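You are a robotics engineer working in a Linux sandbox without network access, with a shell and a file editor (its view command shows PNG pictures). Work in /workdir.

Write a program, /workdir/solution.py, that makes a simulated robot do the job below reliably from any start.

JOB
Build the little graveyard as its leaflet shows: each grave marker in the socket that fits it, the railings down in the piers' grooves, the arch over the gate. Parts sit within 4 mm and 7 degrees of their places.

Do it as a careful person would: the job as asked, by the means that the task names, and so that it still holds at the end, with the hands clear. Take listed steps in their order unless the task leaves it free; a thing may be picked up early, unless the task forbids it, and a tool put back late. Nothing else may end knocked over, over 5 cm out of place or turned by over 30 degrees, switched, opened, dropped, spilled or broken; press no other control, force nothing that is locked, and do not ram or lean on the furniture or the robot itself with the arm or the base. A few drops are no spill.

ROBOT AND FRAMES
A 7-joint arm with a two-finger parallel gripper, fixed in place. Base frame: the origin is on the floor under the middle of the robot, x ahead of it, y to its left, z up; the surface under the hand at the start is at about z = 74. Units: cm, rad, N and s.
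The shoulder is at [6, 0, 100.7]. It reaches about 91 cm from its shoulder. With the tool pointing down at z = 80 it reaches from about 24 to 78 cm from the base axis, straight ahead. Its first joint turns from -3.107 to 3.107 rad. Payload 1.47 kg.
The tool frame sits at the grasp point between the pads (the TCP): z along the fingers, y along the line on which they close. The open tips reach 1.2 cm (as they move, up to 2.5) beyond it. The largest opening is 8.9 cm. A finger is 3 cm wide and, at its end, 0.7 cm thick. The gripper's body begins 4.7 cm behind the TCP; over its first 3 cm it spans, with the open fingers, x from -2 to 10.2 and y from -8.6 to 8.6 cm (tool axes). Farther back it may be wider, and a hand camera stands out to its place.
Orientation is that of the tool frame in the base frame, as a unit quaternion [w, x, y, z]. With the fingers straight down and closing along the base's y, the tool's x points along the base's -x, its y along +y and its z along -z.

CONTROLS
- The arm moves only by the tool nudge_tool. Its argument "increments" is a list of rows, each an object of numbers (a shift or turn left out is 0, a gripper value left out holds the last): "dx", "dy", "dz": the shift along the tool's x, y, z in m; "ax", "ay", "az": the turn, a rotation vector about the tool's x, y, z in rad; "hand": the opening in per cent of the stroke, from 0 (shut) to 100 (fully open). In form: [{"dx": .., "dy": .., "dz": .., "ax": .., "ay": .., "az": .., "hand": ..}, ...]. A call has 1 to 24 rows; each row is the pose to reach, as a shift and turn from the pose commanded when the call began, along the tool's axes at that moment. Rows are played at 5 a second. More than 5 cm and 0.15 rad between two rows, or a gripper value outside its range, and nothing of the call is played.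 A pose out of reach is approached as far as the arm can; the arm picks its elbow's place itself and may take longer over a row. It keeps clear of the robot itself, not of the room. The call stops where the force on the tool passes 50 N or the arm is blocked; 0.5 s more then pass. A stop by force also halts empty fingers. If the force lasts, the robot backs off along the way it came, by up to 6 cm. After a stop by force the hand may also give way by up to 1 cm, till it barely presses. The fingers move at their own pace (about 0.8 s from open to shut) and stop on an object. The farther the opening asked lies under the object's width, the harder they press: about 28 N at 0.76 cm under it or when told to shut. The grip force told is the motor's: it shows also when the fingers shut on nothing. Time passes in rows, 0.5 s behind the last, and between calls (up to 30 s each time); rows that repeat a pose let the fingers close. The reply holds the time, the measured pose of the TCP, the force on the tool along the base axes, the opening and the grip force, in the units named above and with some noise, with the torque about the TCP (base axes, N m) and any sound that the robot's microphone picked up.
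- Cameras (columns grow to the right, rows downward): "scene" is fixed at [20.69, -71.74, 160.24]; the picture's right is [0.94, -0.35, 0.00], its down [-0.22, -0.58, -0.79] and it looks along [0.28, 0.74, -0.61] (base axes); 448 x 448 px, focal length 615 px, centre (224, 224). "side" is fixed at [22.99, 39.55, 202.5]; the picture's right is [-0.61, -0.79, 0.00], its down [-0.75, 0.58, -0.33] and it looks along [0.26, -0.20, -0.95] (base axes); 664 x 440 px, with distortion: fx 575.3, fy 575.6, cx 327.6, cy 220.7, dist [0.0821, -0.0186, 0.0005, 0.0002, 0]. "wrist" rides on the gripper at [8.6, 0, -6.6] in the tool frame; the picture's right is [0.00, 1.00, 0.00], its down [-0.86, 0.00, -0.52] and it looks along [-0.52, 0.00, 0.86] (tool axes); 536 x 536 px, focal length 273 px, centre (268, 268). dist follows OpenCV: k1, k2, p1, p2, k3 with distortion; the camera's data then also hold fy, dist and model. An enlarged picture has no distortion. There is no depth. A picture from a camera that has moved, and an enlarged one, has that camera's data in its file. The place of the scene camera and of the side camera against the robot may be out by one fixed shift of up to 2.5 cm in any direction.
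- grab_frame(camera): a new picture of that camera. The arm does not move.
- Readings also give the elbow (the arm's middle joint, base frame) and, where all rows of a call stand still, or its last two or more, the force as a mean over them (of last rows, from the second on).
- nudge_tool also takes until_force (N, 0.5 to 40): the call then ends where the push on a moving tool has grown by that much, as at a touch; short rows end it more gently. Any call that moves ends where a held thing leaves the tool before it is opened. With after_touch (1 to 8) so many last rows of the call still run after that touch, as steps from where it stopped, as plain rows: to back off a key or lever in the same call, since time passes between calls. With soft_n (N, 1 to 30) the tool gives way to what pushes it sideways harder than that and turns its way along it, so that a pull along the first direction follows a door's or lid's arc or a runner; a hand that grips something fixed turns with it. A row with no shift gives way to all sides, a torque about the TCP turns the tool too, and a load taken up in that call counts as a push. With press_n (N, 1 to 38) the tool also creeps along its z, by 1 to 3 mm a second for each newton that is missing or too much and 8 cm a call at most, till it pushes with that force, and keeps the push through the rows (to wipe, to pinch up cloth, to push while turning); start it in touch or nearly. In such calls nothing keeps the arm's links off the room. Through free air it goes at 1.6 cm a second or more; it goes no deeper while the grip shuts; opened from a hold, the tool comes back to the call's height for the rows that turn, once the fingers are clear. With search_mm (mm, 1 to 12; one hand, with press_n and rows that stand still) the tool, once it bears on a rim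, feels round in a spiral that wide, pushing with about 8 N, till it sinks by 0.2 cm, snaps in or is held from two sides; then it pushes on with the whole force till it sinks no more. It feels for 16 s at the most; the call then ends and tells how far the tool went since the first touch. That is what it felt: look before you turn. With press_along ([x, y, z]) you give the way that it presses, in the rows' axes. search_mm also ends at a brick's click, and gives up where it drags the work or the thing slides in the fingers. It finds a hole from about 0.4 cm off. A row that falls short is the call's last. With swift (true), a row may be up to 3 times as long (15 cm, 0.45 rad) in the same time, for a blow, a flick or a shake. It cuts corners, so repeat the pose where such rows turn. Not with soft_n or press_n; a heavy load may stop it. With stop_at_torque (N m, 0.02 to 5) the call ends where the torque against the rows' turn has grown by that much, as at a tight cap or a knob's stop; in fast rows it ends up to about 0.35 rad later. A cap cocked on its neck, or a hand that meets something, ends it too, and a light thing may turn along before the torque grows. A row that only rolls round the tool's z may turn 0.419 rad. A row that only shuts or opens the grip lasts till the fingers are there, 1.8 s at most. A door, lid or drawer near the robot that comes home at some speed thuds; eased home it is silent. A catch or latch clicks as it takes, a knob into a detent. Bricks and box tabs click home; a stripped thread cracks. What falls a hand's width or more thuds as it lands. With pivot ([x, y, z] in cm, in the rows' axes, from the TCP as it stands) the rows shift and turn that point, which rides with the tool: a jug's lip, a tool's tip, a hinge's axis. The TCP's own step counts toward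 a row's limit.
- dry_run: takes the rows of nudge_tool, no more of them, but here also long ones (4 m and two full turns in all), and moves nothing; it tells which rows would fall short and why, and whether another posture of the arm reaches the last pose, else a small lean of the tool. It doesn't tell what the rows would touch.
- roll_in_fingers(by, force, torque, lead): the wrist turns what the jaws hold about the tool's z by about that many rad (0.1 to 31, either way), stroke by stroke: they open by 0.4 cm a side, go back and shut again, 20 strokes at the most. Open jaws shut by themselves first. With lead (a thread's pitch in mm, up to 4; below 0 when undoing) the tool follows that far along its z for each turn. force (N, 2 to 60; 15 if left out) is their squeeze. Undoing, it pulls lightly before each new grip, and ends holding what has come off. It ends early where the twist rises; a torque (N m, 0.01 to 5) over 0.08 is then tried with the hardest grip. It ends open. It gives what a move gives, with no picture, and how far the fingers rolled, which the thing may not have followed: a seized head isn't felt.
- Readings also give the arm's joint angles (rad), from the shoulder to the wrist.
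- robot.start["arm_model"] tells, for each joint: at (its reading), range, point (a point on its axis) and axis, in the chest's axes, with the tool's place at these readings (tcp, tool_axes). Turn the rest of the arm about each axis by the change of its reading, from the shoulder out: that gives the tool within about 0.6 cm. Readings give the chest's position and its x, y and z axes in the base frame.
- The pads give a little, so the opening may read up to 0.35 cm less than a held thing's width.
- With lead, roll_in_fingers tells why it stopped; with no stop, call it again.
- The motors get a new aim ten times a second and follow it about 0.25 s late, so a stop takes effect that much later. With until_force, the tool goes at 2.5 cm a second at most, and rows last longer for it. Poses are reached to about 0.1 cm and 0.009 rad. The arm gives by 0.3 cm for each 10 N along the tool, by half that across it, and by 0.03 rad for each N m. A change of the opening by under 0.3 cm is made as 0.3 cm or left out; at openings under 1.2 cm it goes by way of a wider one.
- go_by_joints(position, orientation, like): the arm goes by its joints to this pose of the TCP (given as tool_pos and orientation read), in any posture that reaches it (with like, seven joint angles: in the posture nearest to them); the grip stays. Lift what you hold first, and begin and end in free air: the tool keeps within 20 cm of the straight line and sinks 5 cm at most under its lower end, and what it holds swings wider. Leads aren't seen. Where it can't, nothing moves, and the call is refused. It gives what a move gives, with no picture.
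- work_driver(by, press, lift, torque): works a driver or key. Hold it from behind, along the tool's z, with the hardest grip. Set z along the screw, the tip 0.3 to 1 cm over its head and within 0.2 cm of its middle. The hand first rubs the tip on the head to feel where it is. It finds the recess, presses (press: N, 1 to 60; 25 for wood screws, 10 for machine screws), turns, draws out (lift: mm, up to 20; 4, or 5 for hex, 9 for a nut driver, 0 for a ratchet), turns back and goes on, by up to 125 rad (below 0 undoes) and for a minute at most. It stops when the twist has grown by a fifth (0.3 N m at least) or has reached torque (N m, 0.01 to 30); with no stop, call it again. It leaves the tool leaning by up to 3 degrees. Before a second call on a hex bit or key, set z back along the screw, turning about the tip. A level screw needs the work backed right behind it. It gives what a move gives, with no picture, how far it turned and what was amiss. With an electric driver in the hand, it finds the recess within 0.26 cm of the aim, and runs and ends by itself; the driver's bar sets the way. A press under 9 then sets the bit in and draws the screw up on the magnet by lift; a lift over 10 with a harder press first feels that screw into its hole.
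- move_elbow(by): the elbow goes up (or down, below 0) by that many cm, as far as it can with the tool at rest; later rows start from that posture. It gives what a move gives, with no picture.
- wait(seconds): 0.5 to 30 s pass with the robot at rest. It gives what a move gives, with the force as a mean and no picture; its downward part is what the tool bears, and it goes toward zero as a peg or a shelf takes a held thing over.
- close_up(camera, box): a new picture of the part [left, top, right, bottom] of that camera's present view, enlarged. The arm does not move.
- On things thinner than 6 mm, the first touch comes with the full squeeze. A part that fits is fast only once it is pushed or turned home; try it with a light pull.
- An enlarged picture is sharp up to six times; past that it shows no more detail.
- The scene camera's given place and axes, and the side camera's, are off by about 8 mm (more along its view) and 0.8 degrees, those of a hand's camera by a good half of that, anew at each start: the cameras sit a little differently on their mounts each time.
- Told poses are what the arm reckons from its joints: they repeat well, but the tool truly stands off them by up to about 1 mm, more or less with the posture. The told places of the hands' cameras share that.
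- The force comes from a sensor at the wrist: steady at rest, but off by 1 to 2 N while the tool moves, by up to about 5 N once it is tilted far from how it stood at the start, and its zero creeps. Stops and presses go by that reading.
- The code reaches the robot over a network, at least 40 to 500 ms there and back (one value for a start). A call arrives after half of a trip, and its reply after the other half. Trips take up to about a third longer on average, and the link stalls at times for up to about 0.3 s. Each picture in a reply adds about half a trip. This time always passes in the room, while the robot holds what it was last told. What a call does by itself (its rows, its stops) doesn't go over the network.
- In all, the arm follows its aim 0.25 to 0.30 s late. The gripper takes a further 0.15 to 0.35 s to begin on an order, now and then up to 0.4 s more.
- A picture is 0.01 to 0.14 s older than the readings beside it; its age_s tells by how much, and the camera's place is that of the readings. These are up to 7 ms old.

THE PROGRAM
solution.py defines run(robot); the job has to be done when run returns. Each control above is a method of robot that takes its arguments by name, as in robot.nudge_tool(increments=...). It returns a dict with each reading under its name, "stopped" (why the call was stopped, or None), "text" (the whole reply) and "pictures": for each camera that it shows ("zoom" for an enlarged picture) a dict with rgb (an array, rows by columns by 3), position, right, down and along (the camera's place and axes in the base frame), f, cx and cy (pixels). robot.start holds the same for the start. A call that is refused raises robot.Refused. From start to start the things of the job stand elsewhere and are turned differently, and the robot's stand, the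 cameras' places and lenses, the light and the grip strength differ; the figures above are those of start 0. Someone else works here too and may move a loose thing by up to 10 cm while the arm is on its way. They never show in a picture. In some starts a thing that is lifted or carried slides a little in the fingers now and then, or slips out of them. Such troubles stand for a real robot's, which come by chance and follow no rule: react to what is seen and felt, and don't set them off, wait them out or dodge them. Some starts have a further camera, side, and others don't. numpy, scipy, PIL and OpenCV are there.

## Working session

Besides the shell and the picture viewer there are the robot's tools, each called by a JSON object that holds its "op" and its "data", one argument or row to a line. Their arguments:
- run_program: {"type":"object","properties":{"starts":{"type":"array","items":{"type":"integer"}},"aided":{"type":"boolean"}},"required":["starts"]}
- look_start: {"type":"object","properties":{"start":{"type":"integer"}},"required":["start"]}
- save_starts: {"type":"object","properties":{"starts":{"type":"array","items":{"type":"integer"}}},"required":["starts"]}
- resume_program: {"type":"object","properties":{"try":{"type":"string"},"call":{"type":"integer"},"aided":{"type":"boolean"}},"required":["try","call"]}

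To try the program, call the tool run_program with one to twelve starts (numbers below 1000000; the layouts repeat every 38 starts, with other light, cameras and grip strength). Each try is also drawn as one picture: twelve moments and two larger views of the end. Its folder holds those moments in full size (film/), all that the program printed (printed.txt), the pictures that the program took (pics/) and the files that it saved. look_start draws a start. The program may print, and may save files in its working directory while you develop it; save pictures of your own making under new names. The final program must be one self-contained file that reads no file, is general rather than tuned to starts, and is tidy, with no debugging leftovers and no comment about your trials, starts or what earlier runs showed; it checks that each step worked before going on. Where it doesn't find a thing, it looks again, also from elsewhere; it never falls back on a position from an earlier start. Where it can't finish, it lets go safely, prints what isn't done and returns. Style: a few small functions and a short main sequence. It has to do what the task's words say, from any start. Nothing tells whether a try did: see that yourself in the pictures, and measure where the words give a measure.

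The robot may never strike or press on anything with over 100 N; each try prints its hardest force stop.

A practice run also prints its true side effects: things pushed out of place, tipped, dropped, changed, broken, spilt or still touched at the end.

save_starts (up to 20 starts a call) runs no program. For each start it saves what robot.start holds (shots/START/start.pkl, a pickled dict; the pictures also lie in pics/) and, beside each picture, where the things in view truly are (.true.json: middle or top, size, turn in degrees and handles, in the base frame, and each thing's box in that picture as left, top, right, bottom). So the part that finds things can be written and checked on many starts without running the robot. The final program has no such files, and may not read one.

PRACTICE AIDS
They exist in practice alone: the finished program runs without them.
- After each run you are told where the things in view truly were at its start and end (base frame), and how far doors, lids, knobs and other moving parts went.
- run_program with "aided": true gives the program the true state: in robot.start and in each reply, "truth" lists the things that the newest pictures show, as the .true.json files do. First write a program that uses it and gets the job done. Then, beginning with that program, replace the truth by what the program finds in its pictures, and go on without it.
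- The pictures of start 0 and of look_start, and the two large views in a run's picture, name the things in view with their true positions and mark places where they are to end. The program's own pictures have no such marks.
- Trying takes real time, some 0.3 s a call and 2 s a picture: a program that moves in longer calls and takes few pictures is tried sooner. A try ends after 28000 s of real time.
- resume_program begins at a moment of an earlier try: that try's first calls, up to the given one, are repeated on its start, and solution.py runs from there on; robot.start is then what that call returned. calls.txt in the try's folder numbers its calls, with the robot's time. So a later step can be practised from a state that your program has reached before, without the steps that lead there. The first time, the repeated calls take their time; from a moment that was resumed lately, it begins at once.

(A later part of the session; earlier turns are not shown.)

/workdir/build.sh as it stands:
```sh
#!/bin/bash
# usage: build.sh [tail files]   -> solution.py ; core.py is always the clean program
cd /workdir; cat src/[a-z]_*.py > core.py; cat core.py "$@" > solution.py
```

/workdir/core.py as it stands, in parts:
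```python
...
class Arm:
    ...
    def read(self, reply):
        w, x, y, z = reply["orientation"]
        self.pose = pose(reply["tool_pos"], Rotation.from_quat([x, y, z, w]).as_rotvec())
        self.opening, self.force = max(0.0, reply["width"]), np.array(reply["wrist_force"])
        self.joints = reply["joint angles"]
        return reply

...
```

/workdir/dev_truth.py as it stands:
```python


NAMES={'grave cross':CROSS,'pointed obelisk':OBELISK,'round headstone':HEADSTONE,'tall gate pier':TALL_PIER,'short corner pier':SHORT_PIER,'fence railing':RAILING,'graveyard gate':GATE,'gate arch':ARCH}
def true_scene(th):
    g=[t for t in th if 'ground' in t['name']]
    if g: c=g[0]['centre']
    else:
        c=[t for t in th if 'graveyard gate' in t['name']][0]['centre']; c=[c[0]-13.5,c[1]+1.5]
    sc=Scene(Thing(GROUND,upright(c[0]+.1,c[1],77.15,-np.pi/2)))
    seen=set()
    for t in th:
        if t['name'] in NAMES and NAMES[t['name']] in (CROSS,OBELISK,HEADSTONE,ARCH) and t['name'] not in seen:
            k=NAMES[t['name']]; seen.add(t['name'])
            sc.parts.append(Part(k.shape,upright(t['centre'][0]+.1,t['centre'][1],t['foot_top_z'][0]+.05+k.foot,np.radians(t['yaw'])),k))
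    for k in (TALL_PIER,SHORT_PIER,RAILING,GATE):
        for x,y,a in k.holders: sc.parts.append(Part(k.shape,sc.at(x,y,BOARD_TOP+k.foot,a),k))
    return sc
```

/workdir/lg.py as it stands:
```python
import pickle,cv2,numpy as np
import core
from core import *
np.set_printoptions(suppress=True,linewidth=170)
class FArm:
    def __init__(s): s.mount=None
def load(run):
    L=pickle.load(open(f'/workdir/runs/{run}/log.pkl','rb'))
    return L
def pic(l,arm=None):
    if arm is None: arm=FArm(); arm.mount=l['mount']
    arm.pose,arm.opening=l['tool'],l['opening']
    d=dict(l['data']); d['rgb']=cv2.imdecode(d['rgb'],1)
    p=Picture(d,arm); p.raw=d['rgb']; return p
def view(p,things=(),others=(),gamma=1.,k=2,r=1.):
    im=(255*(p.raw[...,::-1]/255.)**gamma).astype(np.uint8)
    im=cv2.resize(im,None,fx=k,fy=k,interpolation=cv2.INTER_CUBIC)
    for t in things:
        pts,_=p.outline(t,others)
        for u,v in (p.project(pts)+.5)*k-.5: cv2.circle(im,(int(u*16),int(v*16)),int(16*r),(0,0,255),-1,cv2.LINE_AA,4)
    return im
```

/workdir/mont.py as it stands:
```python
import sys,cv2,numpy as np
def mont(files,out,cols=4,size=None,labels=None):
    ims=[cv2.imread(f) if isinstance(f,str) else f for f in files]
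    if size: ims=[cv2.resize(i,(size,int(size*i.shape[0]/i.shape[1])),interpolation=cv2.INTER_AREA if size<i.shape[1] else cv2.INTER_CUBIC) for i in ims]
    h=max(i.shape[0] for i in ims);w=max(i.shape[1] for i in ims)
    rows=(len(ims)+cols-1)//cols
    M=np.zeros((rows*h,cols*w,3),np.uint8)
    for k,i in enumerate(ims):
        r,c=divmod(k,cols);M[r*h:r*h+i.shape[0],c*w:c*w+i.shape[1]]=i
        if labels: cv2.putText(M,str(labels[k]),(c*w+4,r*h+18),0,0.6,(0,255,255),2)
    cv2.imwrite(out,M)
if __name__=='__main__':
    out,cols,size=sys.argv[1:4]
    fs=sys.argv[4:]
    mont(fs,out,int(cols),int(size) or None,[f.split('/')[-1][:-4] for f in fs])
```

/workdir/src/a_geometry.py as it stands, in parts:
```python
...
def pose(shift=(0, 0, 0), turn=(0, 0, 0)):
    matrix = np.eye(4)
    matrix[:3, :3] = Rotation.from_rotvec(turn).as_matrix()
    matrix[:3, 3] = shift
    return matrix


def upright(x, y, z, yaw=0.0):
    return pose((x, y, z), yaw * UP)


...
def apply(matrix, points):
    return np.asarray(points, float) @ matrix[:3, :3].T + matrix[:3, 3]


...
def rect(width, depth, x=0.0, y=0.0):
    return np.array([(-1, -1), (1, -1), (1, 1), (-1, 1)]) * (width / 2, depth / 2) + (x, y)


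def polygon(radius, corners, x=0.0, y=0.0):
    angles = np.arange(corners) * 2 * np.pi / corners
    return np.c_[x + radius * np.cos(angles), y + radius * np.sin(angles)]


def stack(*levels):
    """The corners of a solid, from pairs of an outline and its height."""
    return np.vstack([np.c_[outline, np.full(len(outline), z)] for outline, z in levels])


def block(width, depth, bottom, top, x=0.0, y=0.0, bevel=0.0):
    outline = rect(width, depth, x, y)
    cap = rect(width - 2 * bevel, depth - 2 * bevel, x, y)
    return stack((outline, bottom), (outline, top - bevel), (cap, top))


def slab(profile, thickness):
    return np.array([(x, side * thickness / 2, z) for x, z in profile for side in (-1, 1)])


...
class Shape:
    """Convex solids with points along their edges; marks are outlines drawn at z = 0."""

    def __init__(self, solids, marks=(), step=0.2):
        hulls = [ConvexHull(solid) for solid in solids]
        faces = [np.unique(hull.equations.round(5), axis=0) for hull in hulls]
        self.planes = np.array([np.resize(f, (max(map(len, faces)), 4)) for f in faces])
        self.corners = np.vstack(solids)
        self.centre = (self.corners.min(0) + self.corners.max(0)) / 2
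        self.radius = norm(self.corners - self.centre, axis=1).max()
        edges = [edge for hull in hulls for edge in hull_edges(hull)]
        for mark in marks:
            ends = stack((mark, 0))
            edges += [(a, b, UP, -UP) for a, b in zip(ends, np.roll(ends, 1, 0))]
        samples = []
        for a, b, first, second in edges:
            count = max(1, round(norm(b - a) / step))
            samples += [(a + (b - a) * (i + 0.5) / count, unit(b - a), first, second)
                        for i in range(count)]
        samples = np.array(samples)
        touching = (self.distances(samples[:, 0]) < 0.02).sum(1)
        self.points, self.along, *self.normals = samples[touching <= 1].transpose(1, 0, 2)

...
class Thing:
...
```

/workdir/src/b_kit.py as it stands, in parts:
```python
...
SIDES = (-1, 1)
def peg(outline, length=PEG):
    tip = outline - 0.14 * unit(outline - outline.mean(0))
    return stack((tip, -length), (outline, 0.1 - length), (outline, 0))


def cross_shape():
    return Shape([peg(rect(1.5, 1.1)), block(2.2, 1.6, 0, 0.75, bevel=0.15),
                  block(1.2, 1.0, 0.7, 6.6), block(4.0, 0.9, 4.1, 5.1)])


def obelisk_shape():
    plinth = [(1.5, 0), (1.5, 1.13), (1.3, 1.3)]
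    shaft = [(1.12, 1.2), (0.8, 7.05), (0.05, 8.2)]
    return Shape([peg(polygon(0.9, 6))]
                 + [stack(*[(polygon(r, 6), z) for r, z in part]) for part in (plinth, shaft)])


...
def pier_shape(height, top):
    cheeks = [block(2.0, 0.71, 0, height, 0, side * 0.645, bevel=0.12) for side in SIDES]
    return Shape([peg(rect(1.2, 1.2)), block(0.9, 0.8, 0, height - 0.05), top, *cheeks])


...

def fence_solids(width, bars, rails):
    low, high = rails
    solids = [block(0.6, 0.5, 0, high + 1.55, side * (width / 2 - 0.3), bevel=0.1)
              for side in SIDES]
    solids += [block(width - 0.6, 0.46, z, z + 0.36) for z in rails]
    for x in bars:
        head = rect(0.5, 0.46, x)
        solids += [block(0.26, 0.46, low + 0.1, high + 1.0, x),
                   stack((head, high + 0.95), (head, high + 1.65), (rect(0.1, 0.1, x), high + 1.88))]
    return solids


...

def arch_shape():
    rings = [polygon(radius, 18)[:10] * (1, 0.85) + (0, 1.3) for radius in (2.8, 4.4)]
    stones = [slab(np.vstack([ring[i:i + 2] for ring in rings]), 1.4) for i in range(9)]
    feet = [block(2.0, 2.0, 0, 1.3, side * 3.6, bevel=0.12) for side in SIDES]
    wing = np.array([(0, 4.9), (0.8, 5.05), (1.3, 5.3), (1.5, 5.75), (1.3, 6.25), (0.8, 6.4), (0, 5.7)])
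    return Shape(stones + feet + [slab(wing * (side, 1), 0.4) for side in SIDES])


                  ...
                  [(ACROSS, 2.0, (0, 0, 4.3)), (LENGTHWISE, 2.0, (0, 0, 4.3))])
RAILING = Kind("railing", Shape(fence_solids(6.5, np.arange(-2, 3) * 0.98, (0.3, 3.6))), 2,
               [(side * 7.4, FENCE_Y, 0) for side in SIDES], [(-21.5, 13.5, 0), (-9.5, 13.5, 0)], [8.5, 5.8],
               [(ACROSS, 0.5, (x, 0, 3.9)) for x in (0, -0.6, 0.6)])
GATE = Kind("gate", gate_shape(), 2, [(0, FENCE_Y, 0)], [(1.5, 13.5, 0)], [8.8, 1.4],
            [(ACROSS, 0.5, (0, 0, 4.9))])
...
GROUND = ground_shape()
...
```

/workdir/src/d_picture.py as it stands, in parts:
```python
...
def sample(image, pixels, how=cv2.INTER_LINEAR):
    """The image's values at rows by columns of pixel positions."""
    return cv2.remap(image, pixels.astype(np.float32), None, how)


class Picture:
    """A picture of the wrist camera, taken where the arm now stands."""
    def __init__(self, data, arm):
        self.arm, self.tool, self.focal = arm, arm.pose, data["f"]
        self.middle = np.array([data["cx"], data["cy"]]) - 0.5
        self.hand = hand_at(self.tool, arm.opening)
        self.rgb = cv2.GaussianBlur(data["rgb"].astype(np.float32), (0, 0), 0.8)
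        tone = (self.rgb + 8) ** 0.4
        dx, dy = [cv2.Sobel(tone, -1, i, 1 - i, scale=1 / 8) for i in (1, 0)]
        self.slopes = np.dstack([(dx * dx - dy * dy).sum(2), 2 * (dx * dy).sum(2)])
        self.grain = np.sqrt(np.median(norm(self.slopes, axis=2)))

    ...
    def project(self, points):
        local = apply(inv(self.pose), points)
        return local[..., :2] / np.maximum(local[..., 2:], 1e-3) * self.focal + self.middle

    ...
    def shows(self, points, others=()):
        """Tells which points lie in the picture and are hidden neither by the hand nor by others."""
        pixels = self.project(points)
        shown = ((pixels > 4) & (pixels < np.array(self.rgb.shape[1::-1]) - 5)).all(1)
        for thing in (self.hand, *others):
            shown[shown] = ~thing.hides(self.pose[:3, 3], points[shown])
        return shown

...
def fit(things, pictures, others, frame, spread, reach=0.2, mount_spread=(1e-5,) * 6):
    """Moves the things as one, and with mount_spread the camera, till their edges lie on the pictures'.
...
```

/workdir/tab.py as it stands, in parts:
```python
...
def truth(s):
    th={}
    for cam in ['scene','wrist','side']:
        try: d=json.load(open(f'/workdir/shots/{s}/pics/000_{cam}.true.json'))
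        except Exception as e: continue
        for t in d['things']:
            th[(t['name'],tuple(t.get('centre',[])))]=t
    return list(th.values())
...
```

View /workdir/v/a.png

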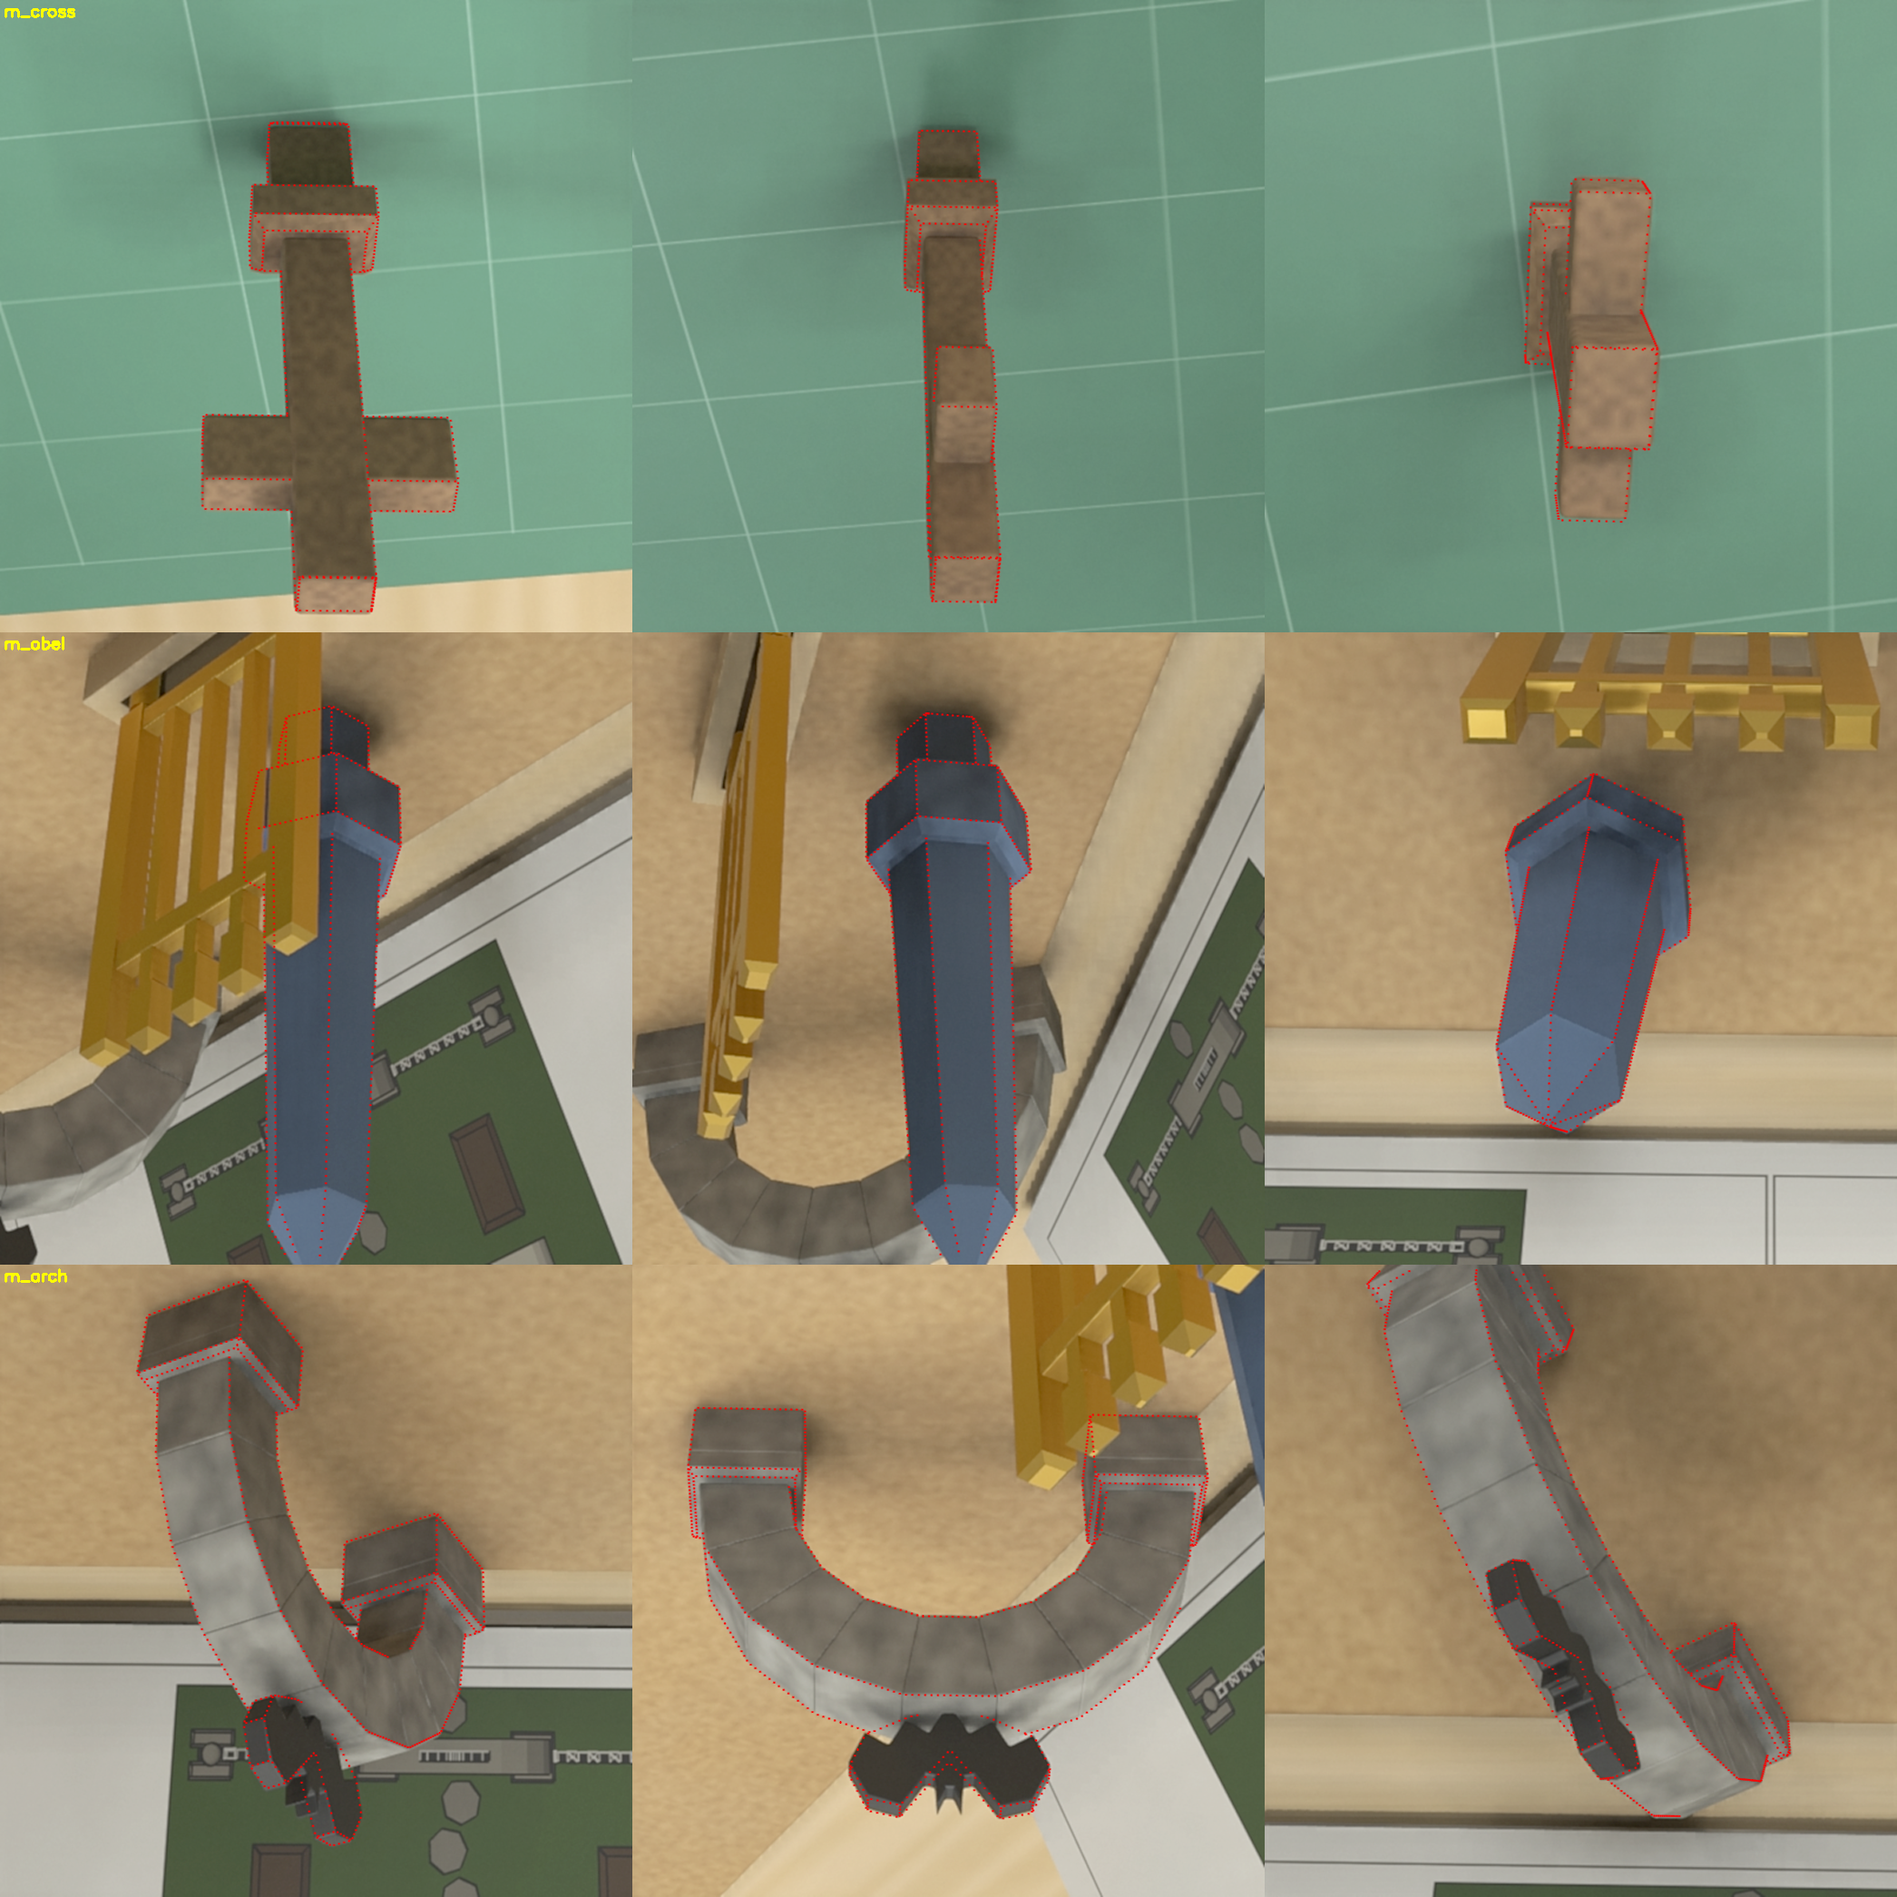

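```bash
cd /workdir && python - <<'E'
p='/workdir/src/b_kit.py'; s=open(p).read()
s=s.replace('''block(2.2, 1.6, 0, 0.75, bevel=0.15),
                  block(1.2, 1.0, 0.7, 6.6), block(4.0, 0.9, 4.1, 5.1)])''','''block(2.2, 1.6, 0, 0.8, bevel=0.2),
                  block(1.2, 1.0, 0.7, 6.6), block(4.0, 0.9, 4.08, 5.1)])''')
s=s.replace("plinth = [(1.5, 0), (1.5, 1.13), (1.3, 1.3)]","plinth = [(1.5, 0), (1.5, 1.15), (1.3, 1.3)]").replace("(0.8, 7.05)","(0.8, 7.0)")
s=s.replace("block(0.9, 0.8, 0, height - 0.05)","block(0.95, 0.8, 0, height - 0.03)")
old=s[s.index('def fence_solids('):s.index('def arch_shape(')]
new='''def fence_solids(width, height, bars):
    solids = [block(width - 0.6, 0.46, z, z + 0.33) for z in (0.26, height - 1.54)]
    for x in (0.3 - width / 2, width / 2 - 0.3):
        post, end = rect(0.6, 0.5, x), rect(0.4, 0.3, x)
        solids += [stack((end, 0), (post, 0.1), (post, height - 0.1), (end, height))]
    for x in np.linspace(0.3 - width / 2, width / 2 - 0.3, bars + 2)[1:-1]:
        head, tip = rect(0.5, 0.46, x), rect(0.12, 0.1, x)
        solids += [block(0.25, 0.44, 0.4, height - 0.55, x),
                   stack((head, height - 0.6), (head, height + 0.11), (tip, height + 0.31))]
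    return solids


def gate_shape():
    pegs = [peg(polygon(0.26, 12, side * 2.05), 1.2) for side in SIDES]
    return Shape(fence_solids(4.7, 6.2, 3) + pegs)


'''
s=s.replace(old,new)
s=s.replace('''    wing = np.array([(0, 4.9), (0.8, 5.05), (1.3, 5.3), (1.5, 5.75), (1.3, 6.25), (0.8, 6.4), (0, 5.7)])
    return Shape(stones + feet + [slab(wing * (side, 1), 0.4) for side in SIDES])''','''    wing = np.array([(0, 4.9), (0.7, 5.05), (1.35, 5.33), (1.55, 5.78), (1.3, 6.27), (0.8, 6.38), (0, 5.6)])
    bat = [slab(wing * (side, 1), 0.37) for side in SIDES] + [block(0.5, 0.36, 5.2, 6.05)]
    return Shape(stones + feet + bat)''')
s=s.replace("Shape(fence_solids(6.5, np.arange(-2, 3) * 0.98, (0.3, 3.6)))","Shape(fence_solids(6.5, 5.0, 5))")
s=s.replace("[8.8, 1.4],","[8.5, 1.2],")
s=s.replace("step=0.2):\n        hulls","step=0.15):\n        hulls")
open(p,'w').write(s)
p='/workdir/src/d_picture.py'; s=open(p).read()
s=s.replace('''        tone = (self.rgb + 8) ** 0.4
        dx, dy = [cv2.Sobel(tone, -1, i, 1 - i, scale=1 / 8) for i in (1, 0)]
''','''        light = (cv2.GaussianBlur(self.rgb, (0, 0), 5) + 10) ** 0.6
        dx, dy = [cv2.Sobel(self.rgb, -1, i, 1 - i) / light for i in (1, 0)]
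''')
open(p,'w').write(s)
p='/workdir/src/a_geometry.py'; s=open(p).read()
s=s.replace("marks=(), step=0.2)","marks=(), step=0.15)")
open(p,'w').write(s)
E
./build.sh; cat > t7.py <<'E'
from lg import *
from mont import mont
L=load('010_start3')[:6]
arm=FArm(); arm.mount=L[0]['mount']; pics=[pic(l,arm) for l in L]
print(arm.mount[:3,3],[round(p.grain,2) for p in pics])
g=Thing(GROUND,upright(60.9,2,77.15,-np.pi/2))
mont([view(p,[g],[],1,1.2) for p in pics],'v/a.png',3)
for r in (.8,1.2,1.6):
    arm.mount=L[0]['mount']; g=Thing(GROUND,upright(60.9,2,77.15,-np.pi/2))
    print(r,fit([g],pics,[],pose(g.centre),(1,1,.3,.001,.001,.05),r,mount_spread=(.5,.5,.5,.01,.01,.01)),g.pose[:3,3],arm.mount[:3,3])
E
python t7.py
```

```text
[ 8.61976276  0.12723976 -6.72      ] [np.float32(1.22), np.float32(1.27), np.float32(1.3), np.float32(0.97), np.float32(1.19), np.float32(1.15)]
0.8 0.23714861073993865 [60.76381403  1.9126766  76.85679264] [ 9.30290851 -0.21136969 -7.00004349]
1.2 0.9489332751706496 [60.79433433  2.11880082 76.99945821] [ 9.30989491 -0.36332155 -6.05900969]
1.6 0.9486176672636987 [60.7943168   2.11879571 76.99986243] [ 9.30983187 -0.36337942 -6.05938054]
```

View /workdir/v/a.png

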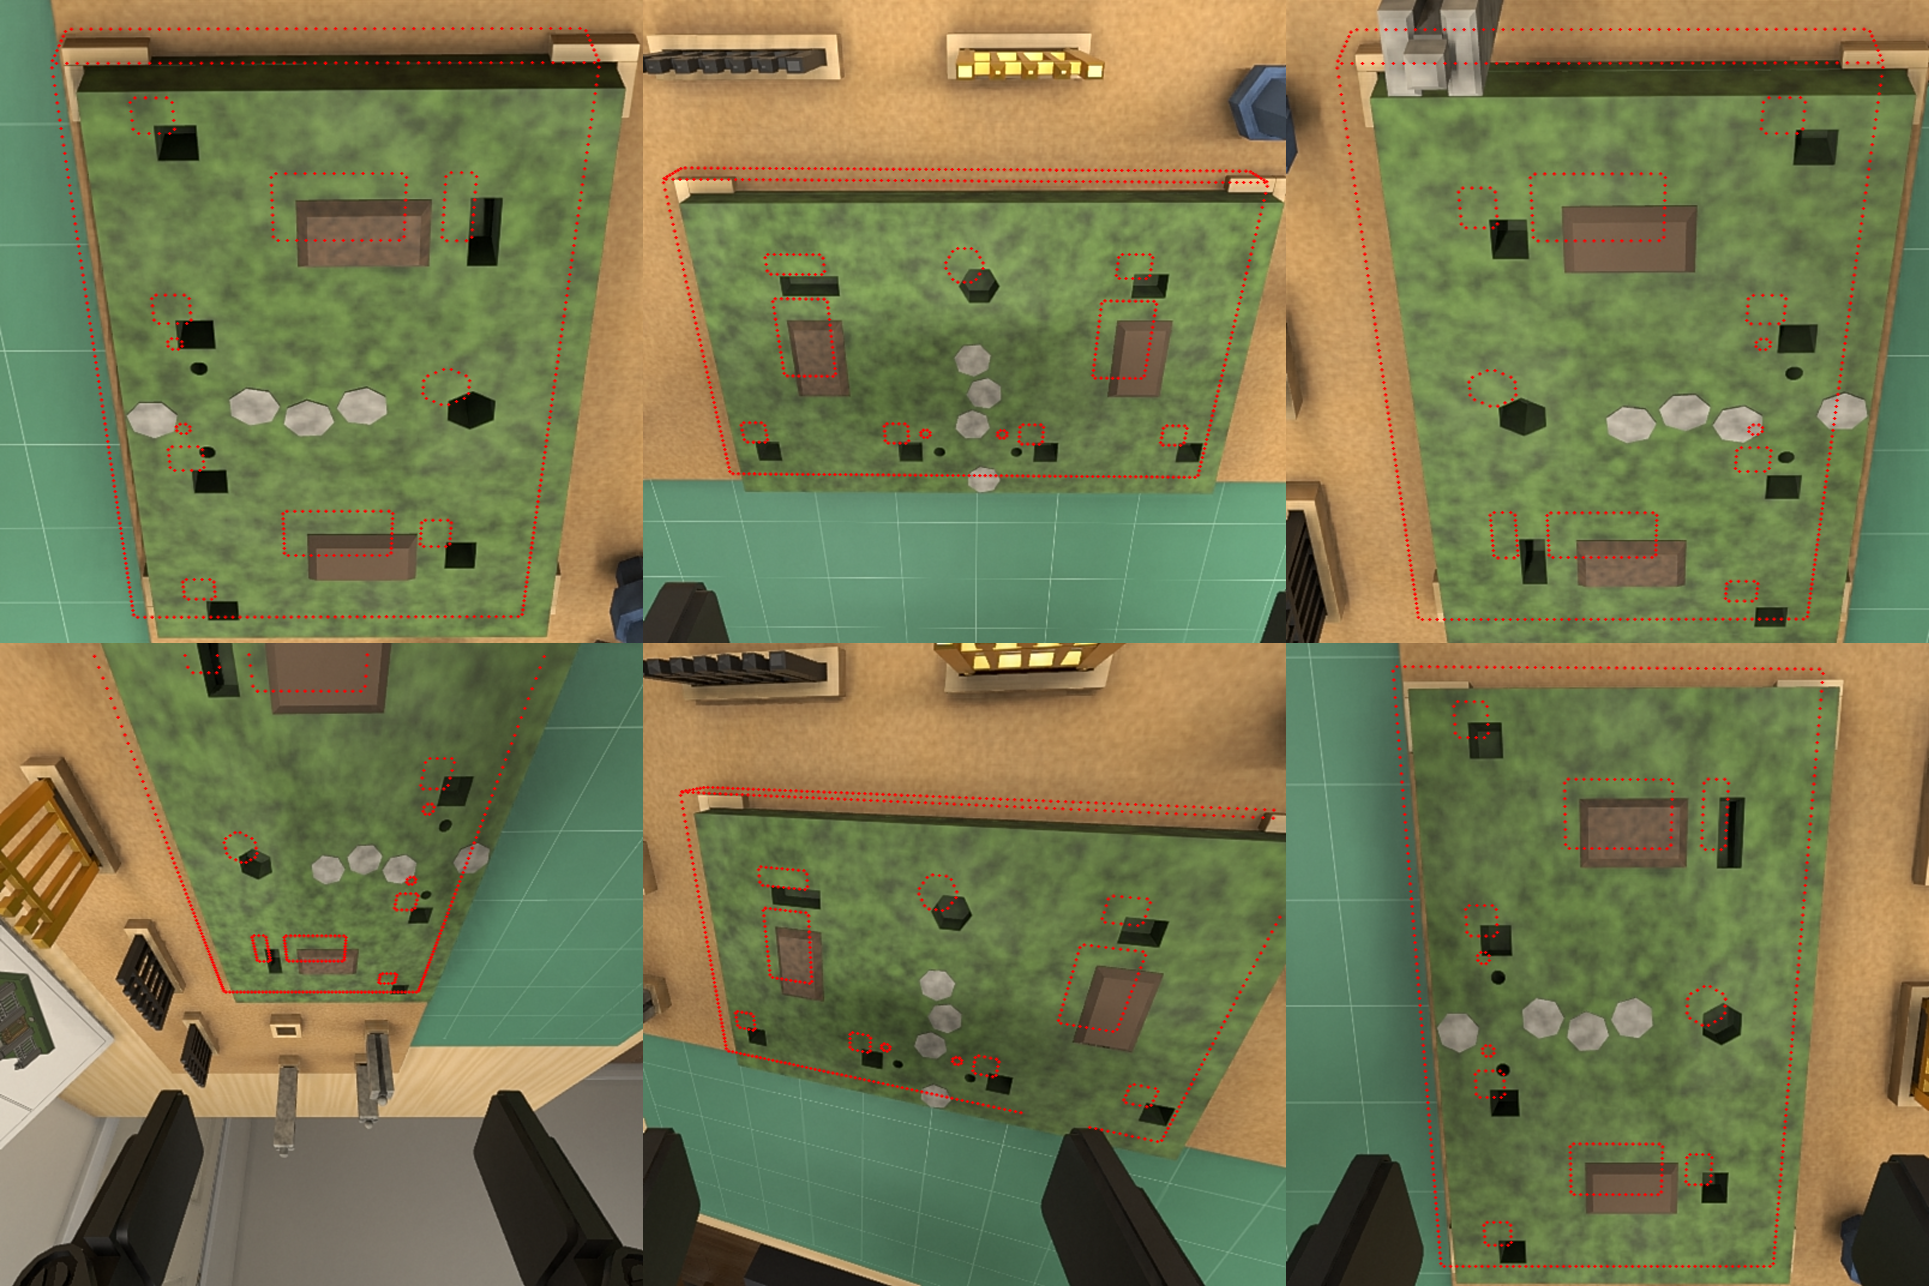

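```bash
cd /workdir && cat > t8.py <<'E'
from lg import *
from tab import truth
exec(open('dev_truth.py').read())
rows=[]
for s in range(38):
    class R: start=pickle.load(open(f'shots/{s}/start.pkl','rb'))
    arm=Arm(R); p=Picture(R.start['pictures']['wrist'],arm); sc=true_scene(truth(s))
    o=[]
    for pts in ([(x,y,0) for x in(-10,-5,5,10) for y in (-2.5,6.5)],[(x,y,-2.2) for x in(-16,16,-25,25) for y in (0,9)],[(x,y,-3.1) for x in(-8,0,8) for y in (-14,-18)]):
        w=apply(sc.ground.pose,pts); w=w[p.shows(w,sc.parts)]
        if len(w)<2: o.append(None); continue
        c=np.median(sample(p.rgb,p.project(w)[None])[0],0); o.append((int(c[1]),round(float(np.log(c[0]/c[1])),2),round(float(np.log(c[2]/c[1])),2)))
    print(s,o,round(float(p.grain),2))
E
python t8.py
```

```text
0 [(103, -0.22, -0.51), (118, 0.24, -0.44), (136, -0.39, -0.2)] 0.82
1 [(99, -0.19, -0.53), (114, 0.27, -0.46), (133, -0.36, -0.22)] 0.95
2 [(107, -0.21, -0.48), (124, 0.23, -0.43), (119, -0.41, -0.21)] 0.93
3 [(126, -0.19, -0.55), (119, -0.17, -0.51), (147, -0.4, -0.25)] 0.85
4 [(95, -0.19, -0.55), (113, 0.25, -0.5), (121, -0.39, -0.27)] 1.02
5 [(110, -0.26, -0.53), (132, 0.19, -0.45), (139, -0.39, -0.19)] 0.87
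6 [(106, -0.15, -0.5), (134, 0.22, -0.43), (149, -0.37, -0.2)] 0.78
7 [(94, -0.17, -0.56), (119, 0.27, -0.47), (128, -0.32, -0.23)] 0.97
8 [(97, -0.18, -0.49), (110, 0.27, -0.45), (125, -0.39, -0.22)] 0.9
9 [(114, -0.2, -0.52), (127, 0.25, -0.45), (141, -0.4, -0.23)] 0.87
10 [(98, -0.17, -0.58), (110, 0.28, -0.5), (111, -0.4, -0.32)] 0.94
11 [(82, -0.21, -0.56), (93, 0.27, -0.41), (102, -0.4, -0.25)] 0.87
12 [(125, -0.15, -0.55), (133, 0.09, -0.48), (151, -0.32, -0.28)] 0.89
13 [(106, -0.18, -0.44), (103, 0.26, -0.41), (131, -0.39, -0.21)] 0.79
14 [(92, -0.16, -0.53), (99, 0.29, -0.48), (116, -0.35, -0.26)] 0.73
15 [(114, -0.1, -0.49), (139, 0.32, -0.47), (157, -0.28, -0.22)] 0.94
16 [(96, -0.19, -0.56), (111, 0.25, -0.46), (119, -0.4, -0.22)] 0.79
17 [(97, -0.19, -0.39), (114, 0.25, -0.4), (109, -0.45, -0.18)] 1.0
18 [(138, 0.01, -0.49), (142, 0.28, -0.44), (164, -0.29, -0.19)] 0.8
19 [(122, -0.2, -0.51), (147, 0.23, -0.44), (144, -0.35, -0.2)] 1.09
20 [(96, -0.15, -0.56), (119, 0.3, -0.49), (140, -0.32, -0.25)] 0.92
21 [(112, -0.16, -0.52), (135, 0.27, -0.45), (142, -0.33, -0.21)] 1.04
22 [(103, -0.18, -0.51), (107, 0.29, -0.43), (128, -0.34, -0.2)] 0.83
23 [(82, -0.12, -0.56), (105, 0.34, -0.51), (93, -0.33, -0.28)] 0.88
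24 [(116, -0.21, -0.45), (142, 0.22, -0.41), (135, -0.43, -0.2)] 1.11
25 [(93, -0.13, -0.51), (118, 0.33, -0.48), (134, -0.35, -0.24)] 1.16
26 [(108, -0.19, -0.53), (120, 0.26, -0.46), (129, -0.39, -0.24)] 1.31
27 [(110, -0.18, -0.53), (128, 0.25, -0.45), (129, -0.37, -0.22)] 0.98
28 [(89, -0.12, -0.48), (108, 0.31, -0.44), (105, -0.36, -0.21)] 0.83
29 [(107, -0.22, -0.45), (137, 0.21, -0.43), (129, -0.41, -0.19)] 0.99
30 [(108, -0.16, -0.54), (126, 0.28, -0.48), (130, -0.38, -0.26)] 0.91
31 [(121, -0.16, -0.55), (148, 0.28, -0.47), (147, -0.3, -0.22)] 0.97
32 [(108, -0.14, -0.56), (138, 0.3, -0.49), (138, -0.27, -0.23)] 0.92
33 [(118, -0.23, -0.43), (145, 0.19, -0.4), (133, -0.44, -0.19)] 1.04
34 [(96, -0.14, -0.53), (106, 0.32, -0.39), (124, -0.33, -0.23)] 0.89
35 [(88, -0.21, -0.53), (114, 0.23, -0.48), (108, -0.38, -0.23)] 1.24
36 [(113, -0.2, -0.56), (139, 0.25, -0.49), (138, -0.36, -0.24)] 0.89
37 [(97, -0.17, -0.54), (109, 0.29, -0.45), (106, -0.37, -0.23)] 0.85
```

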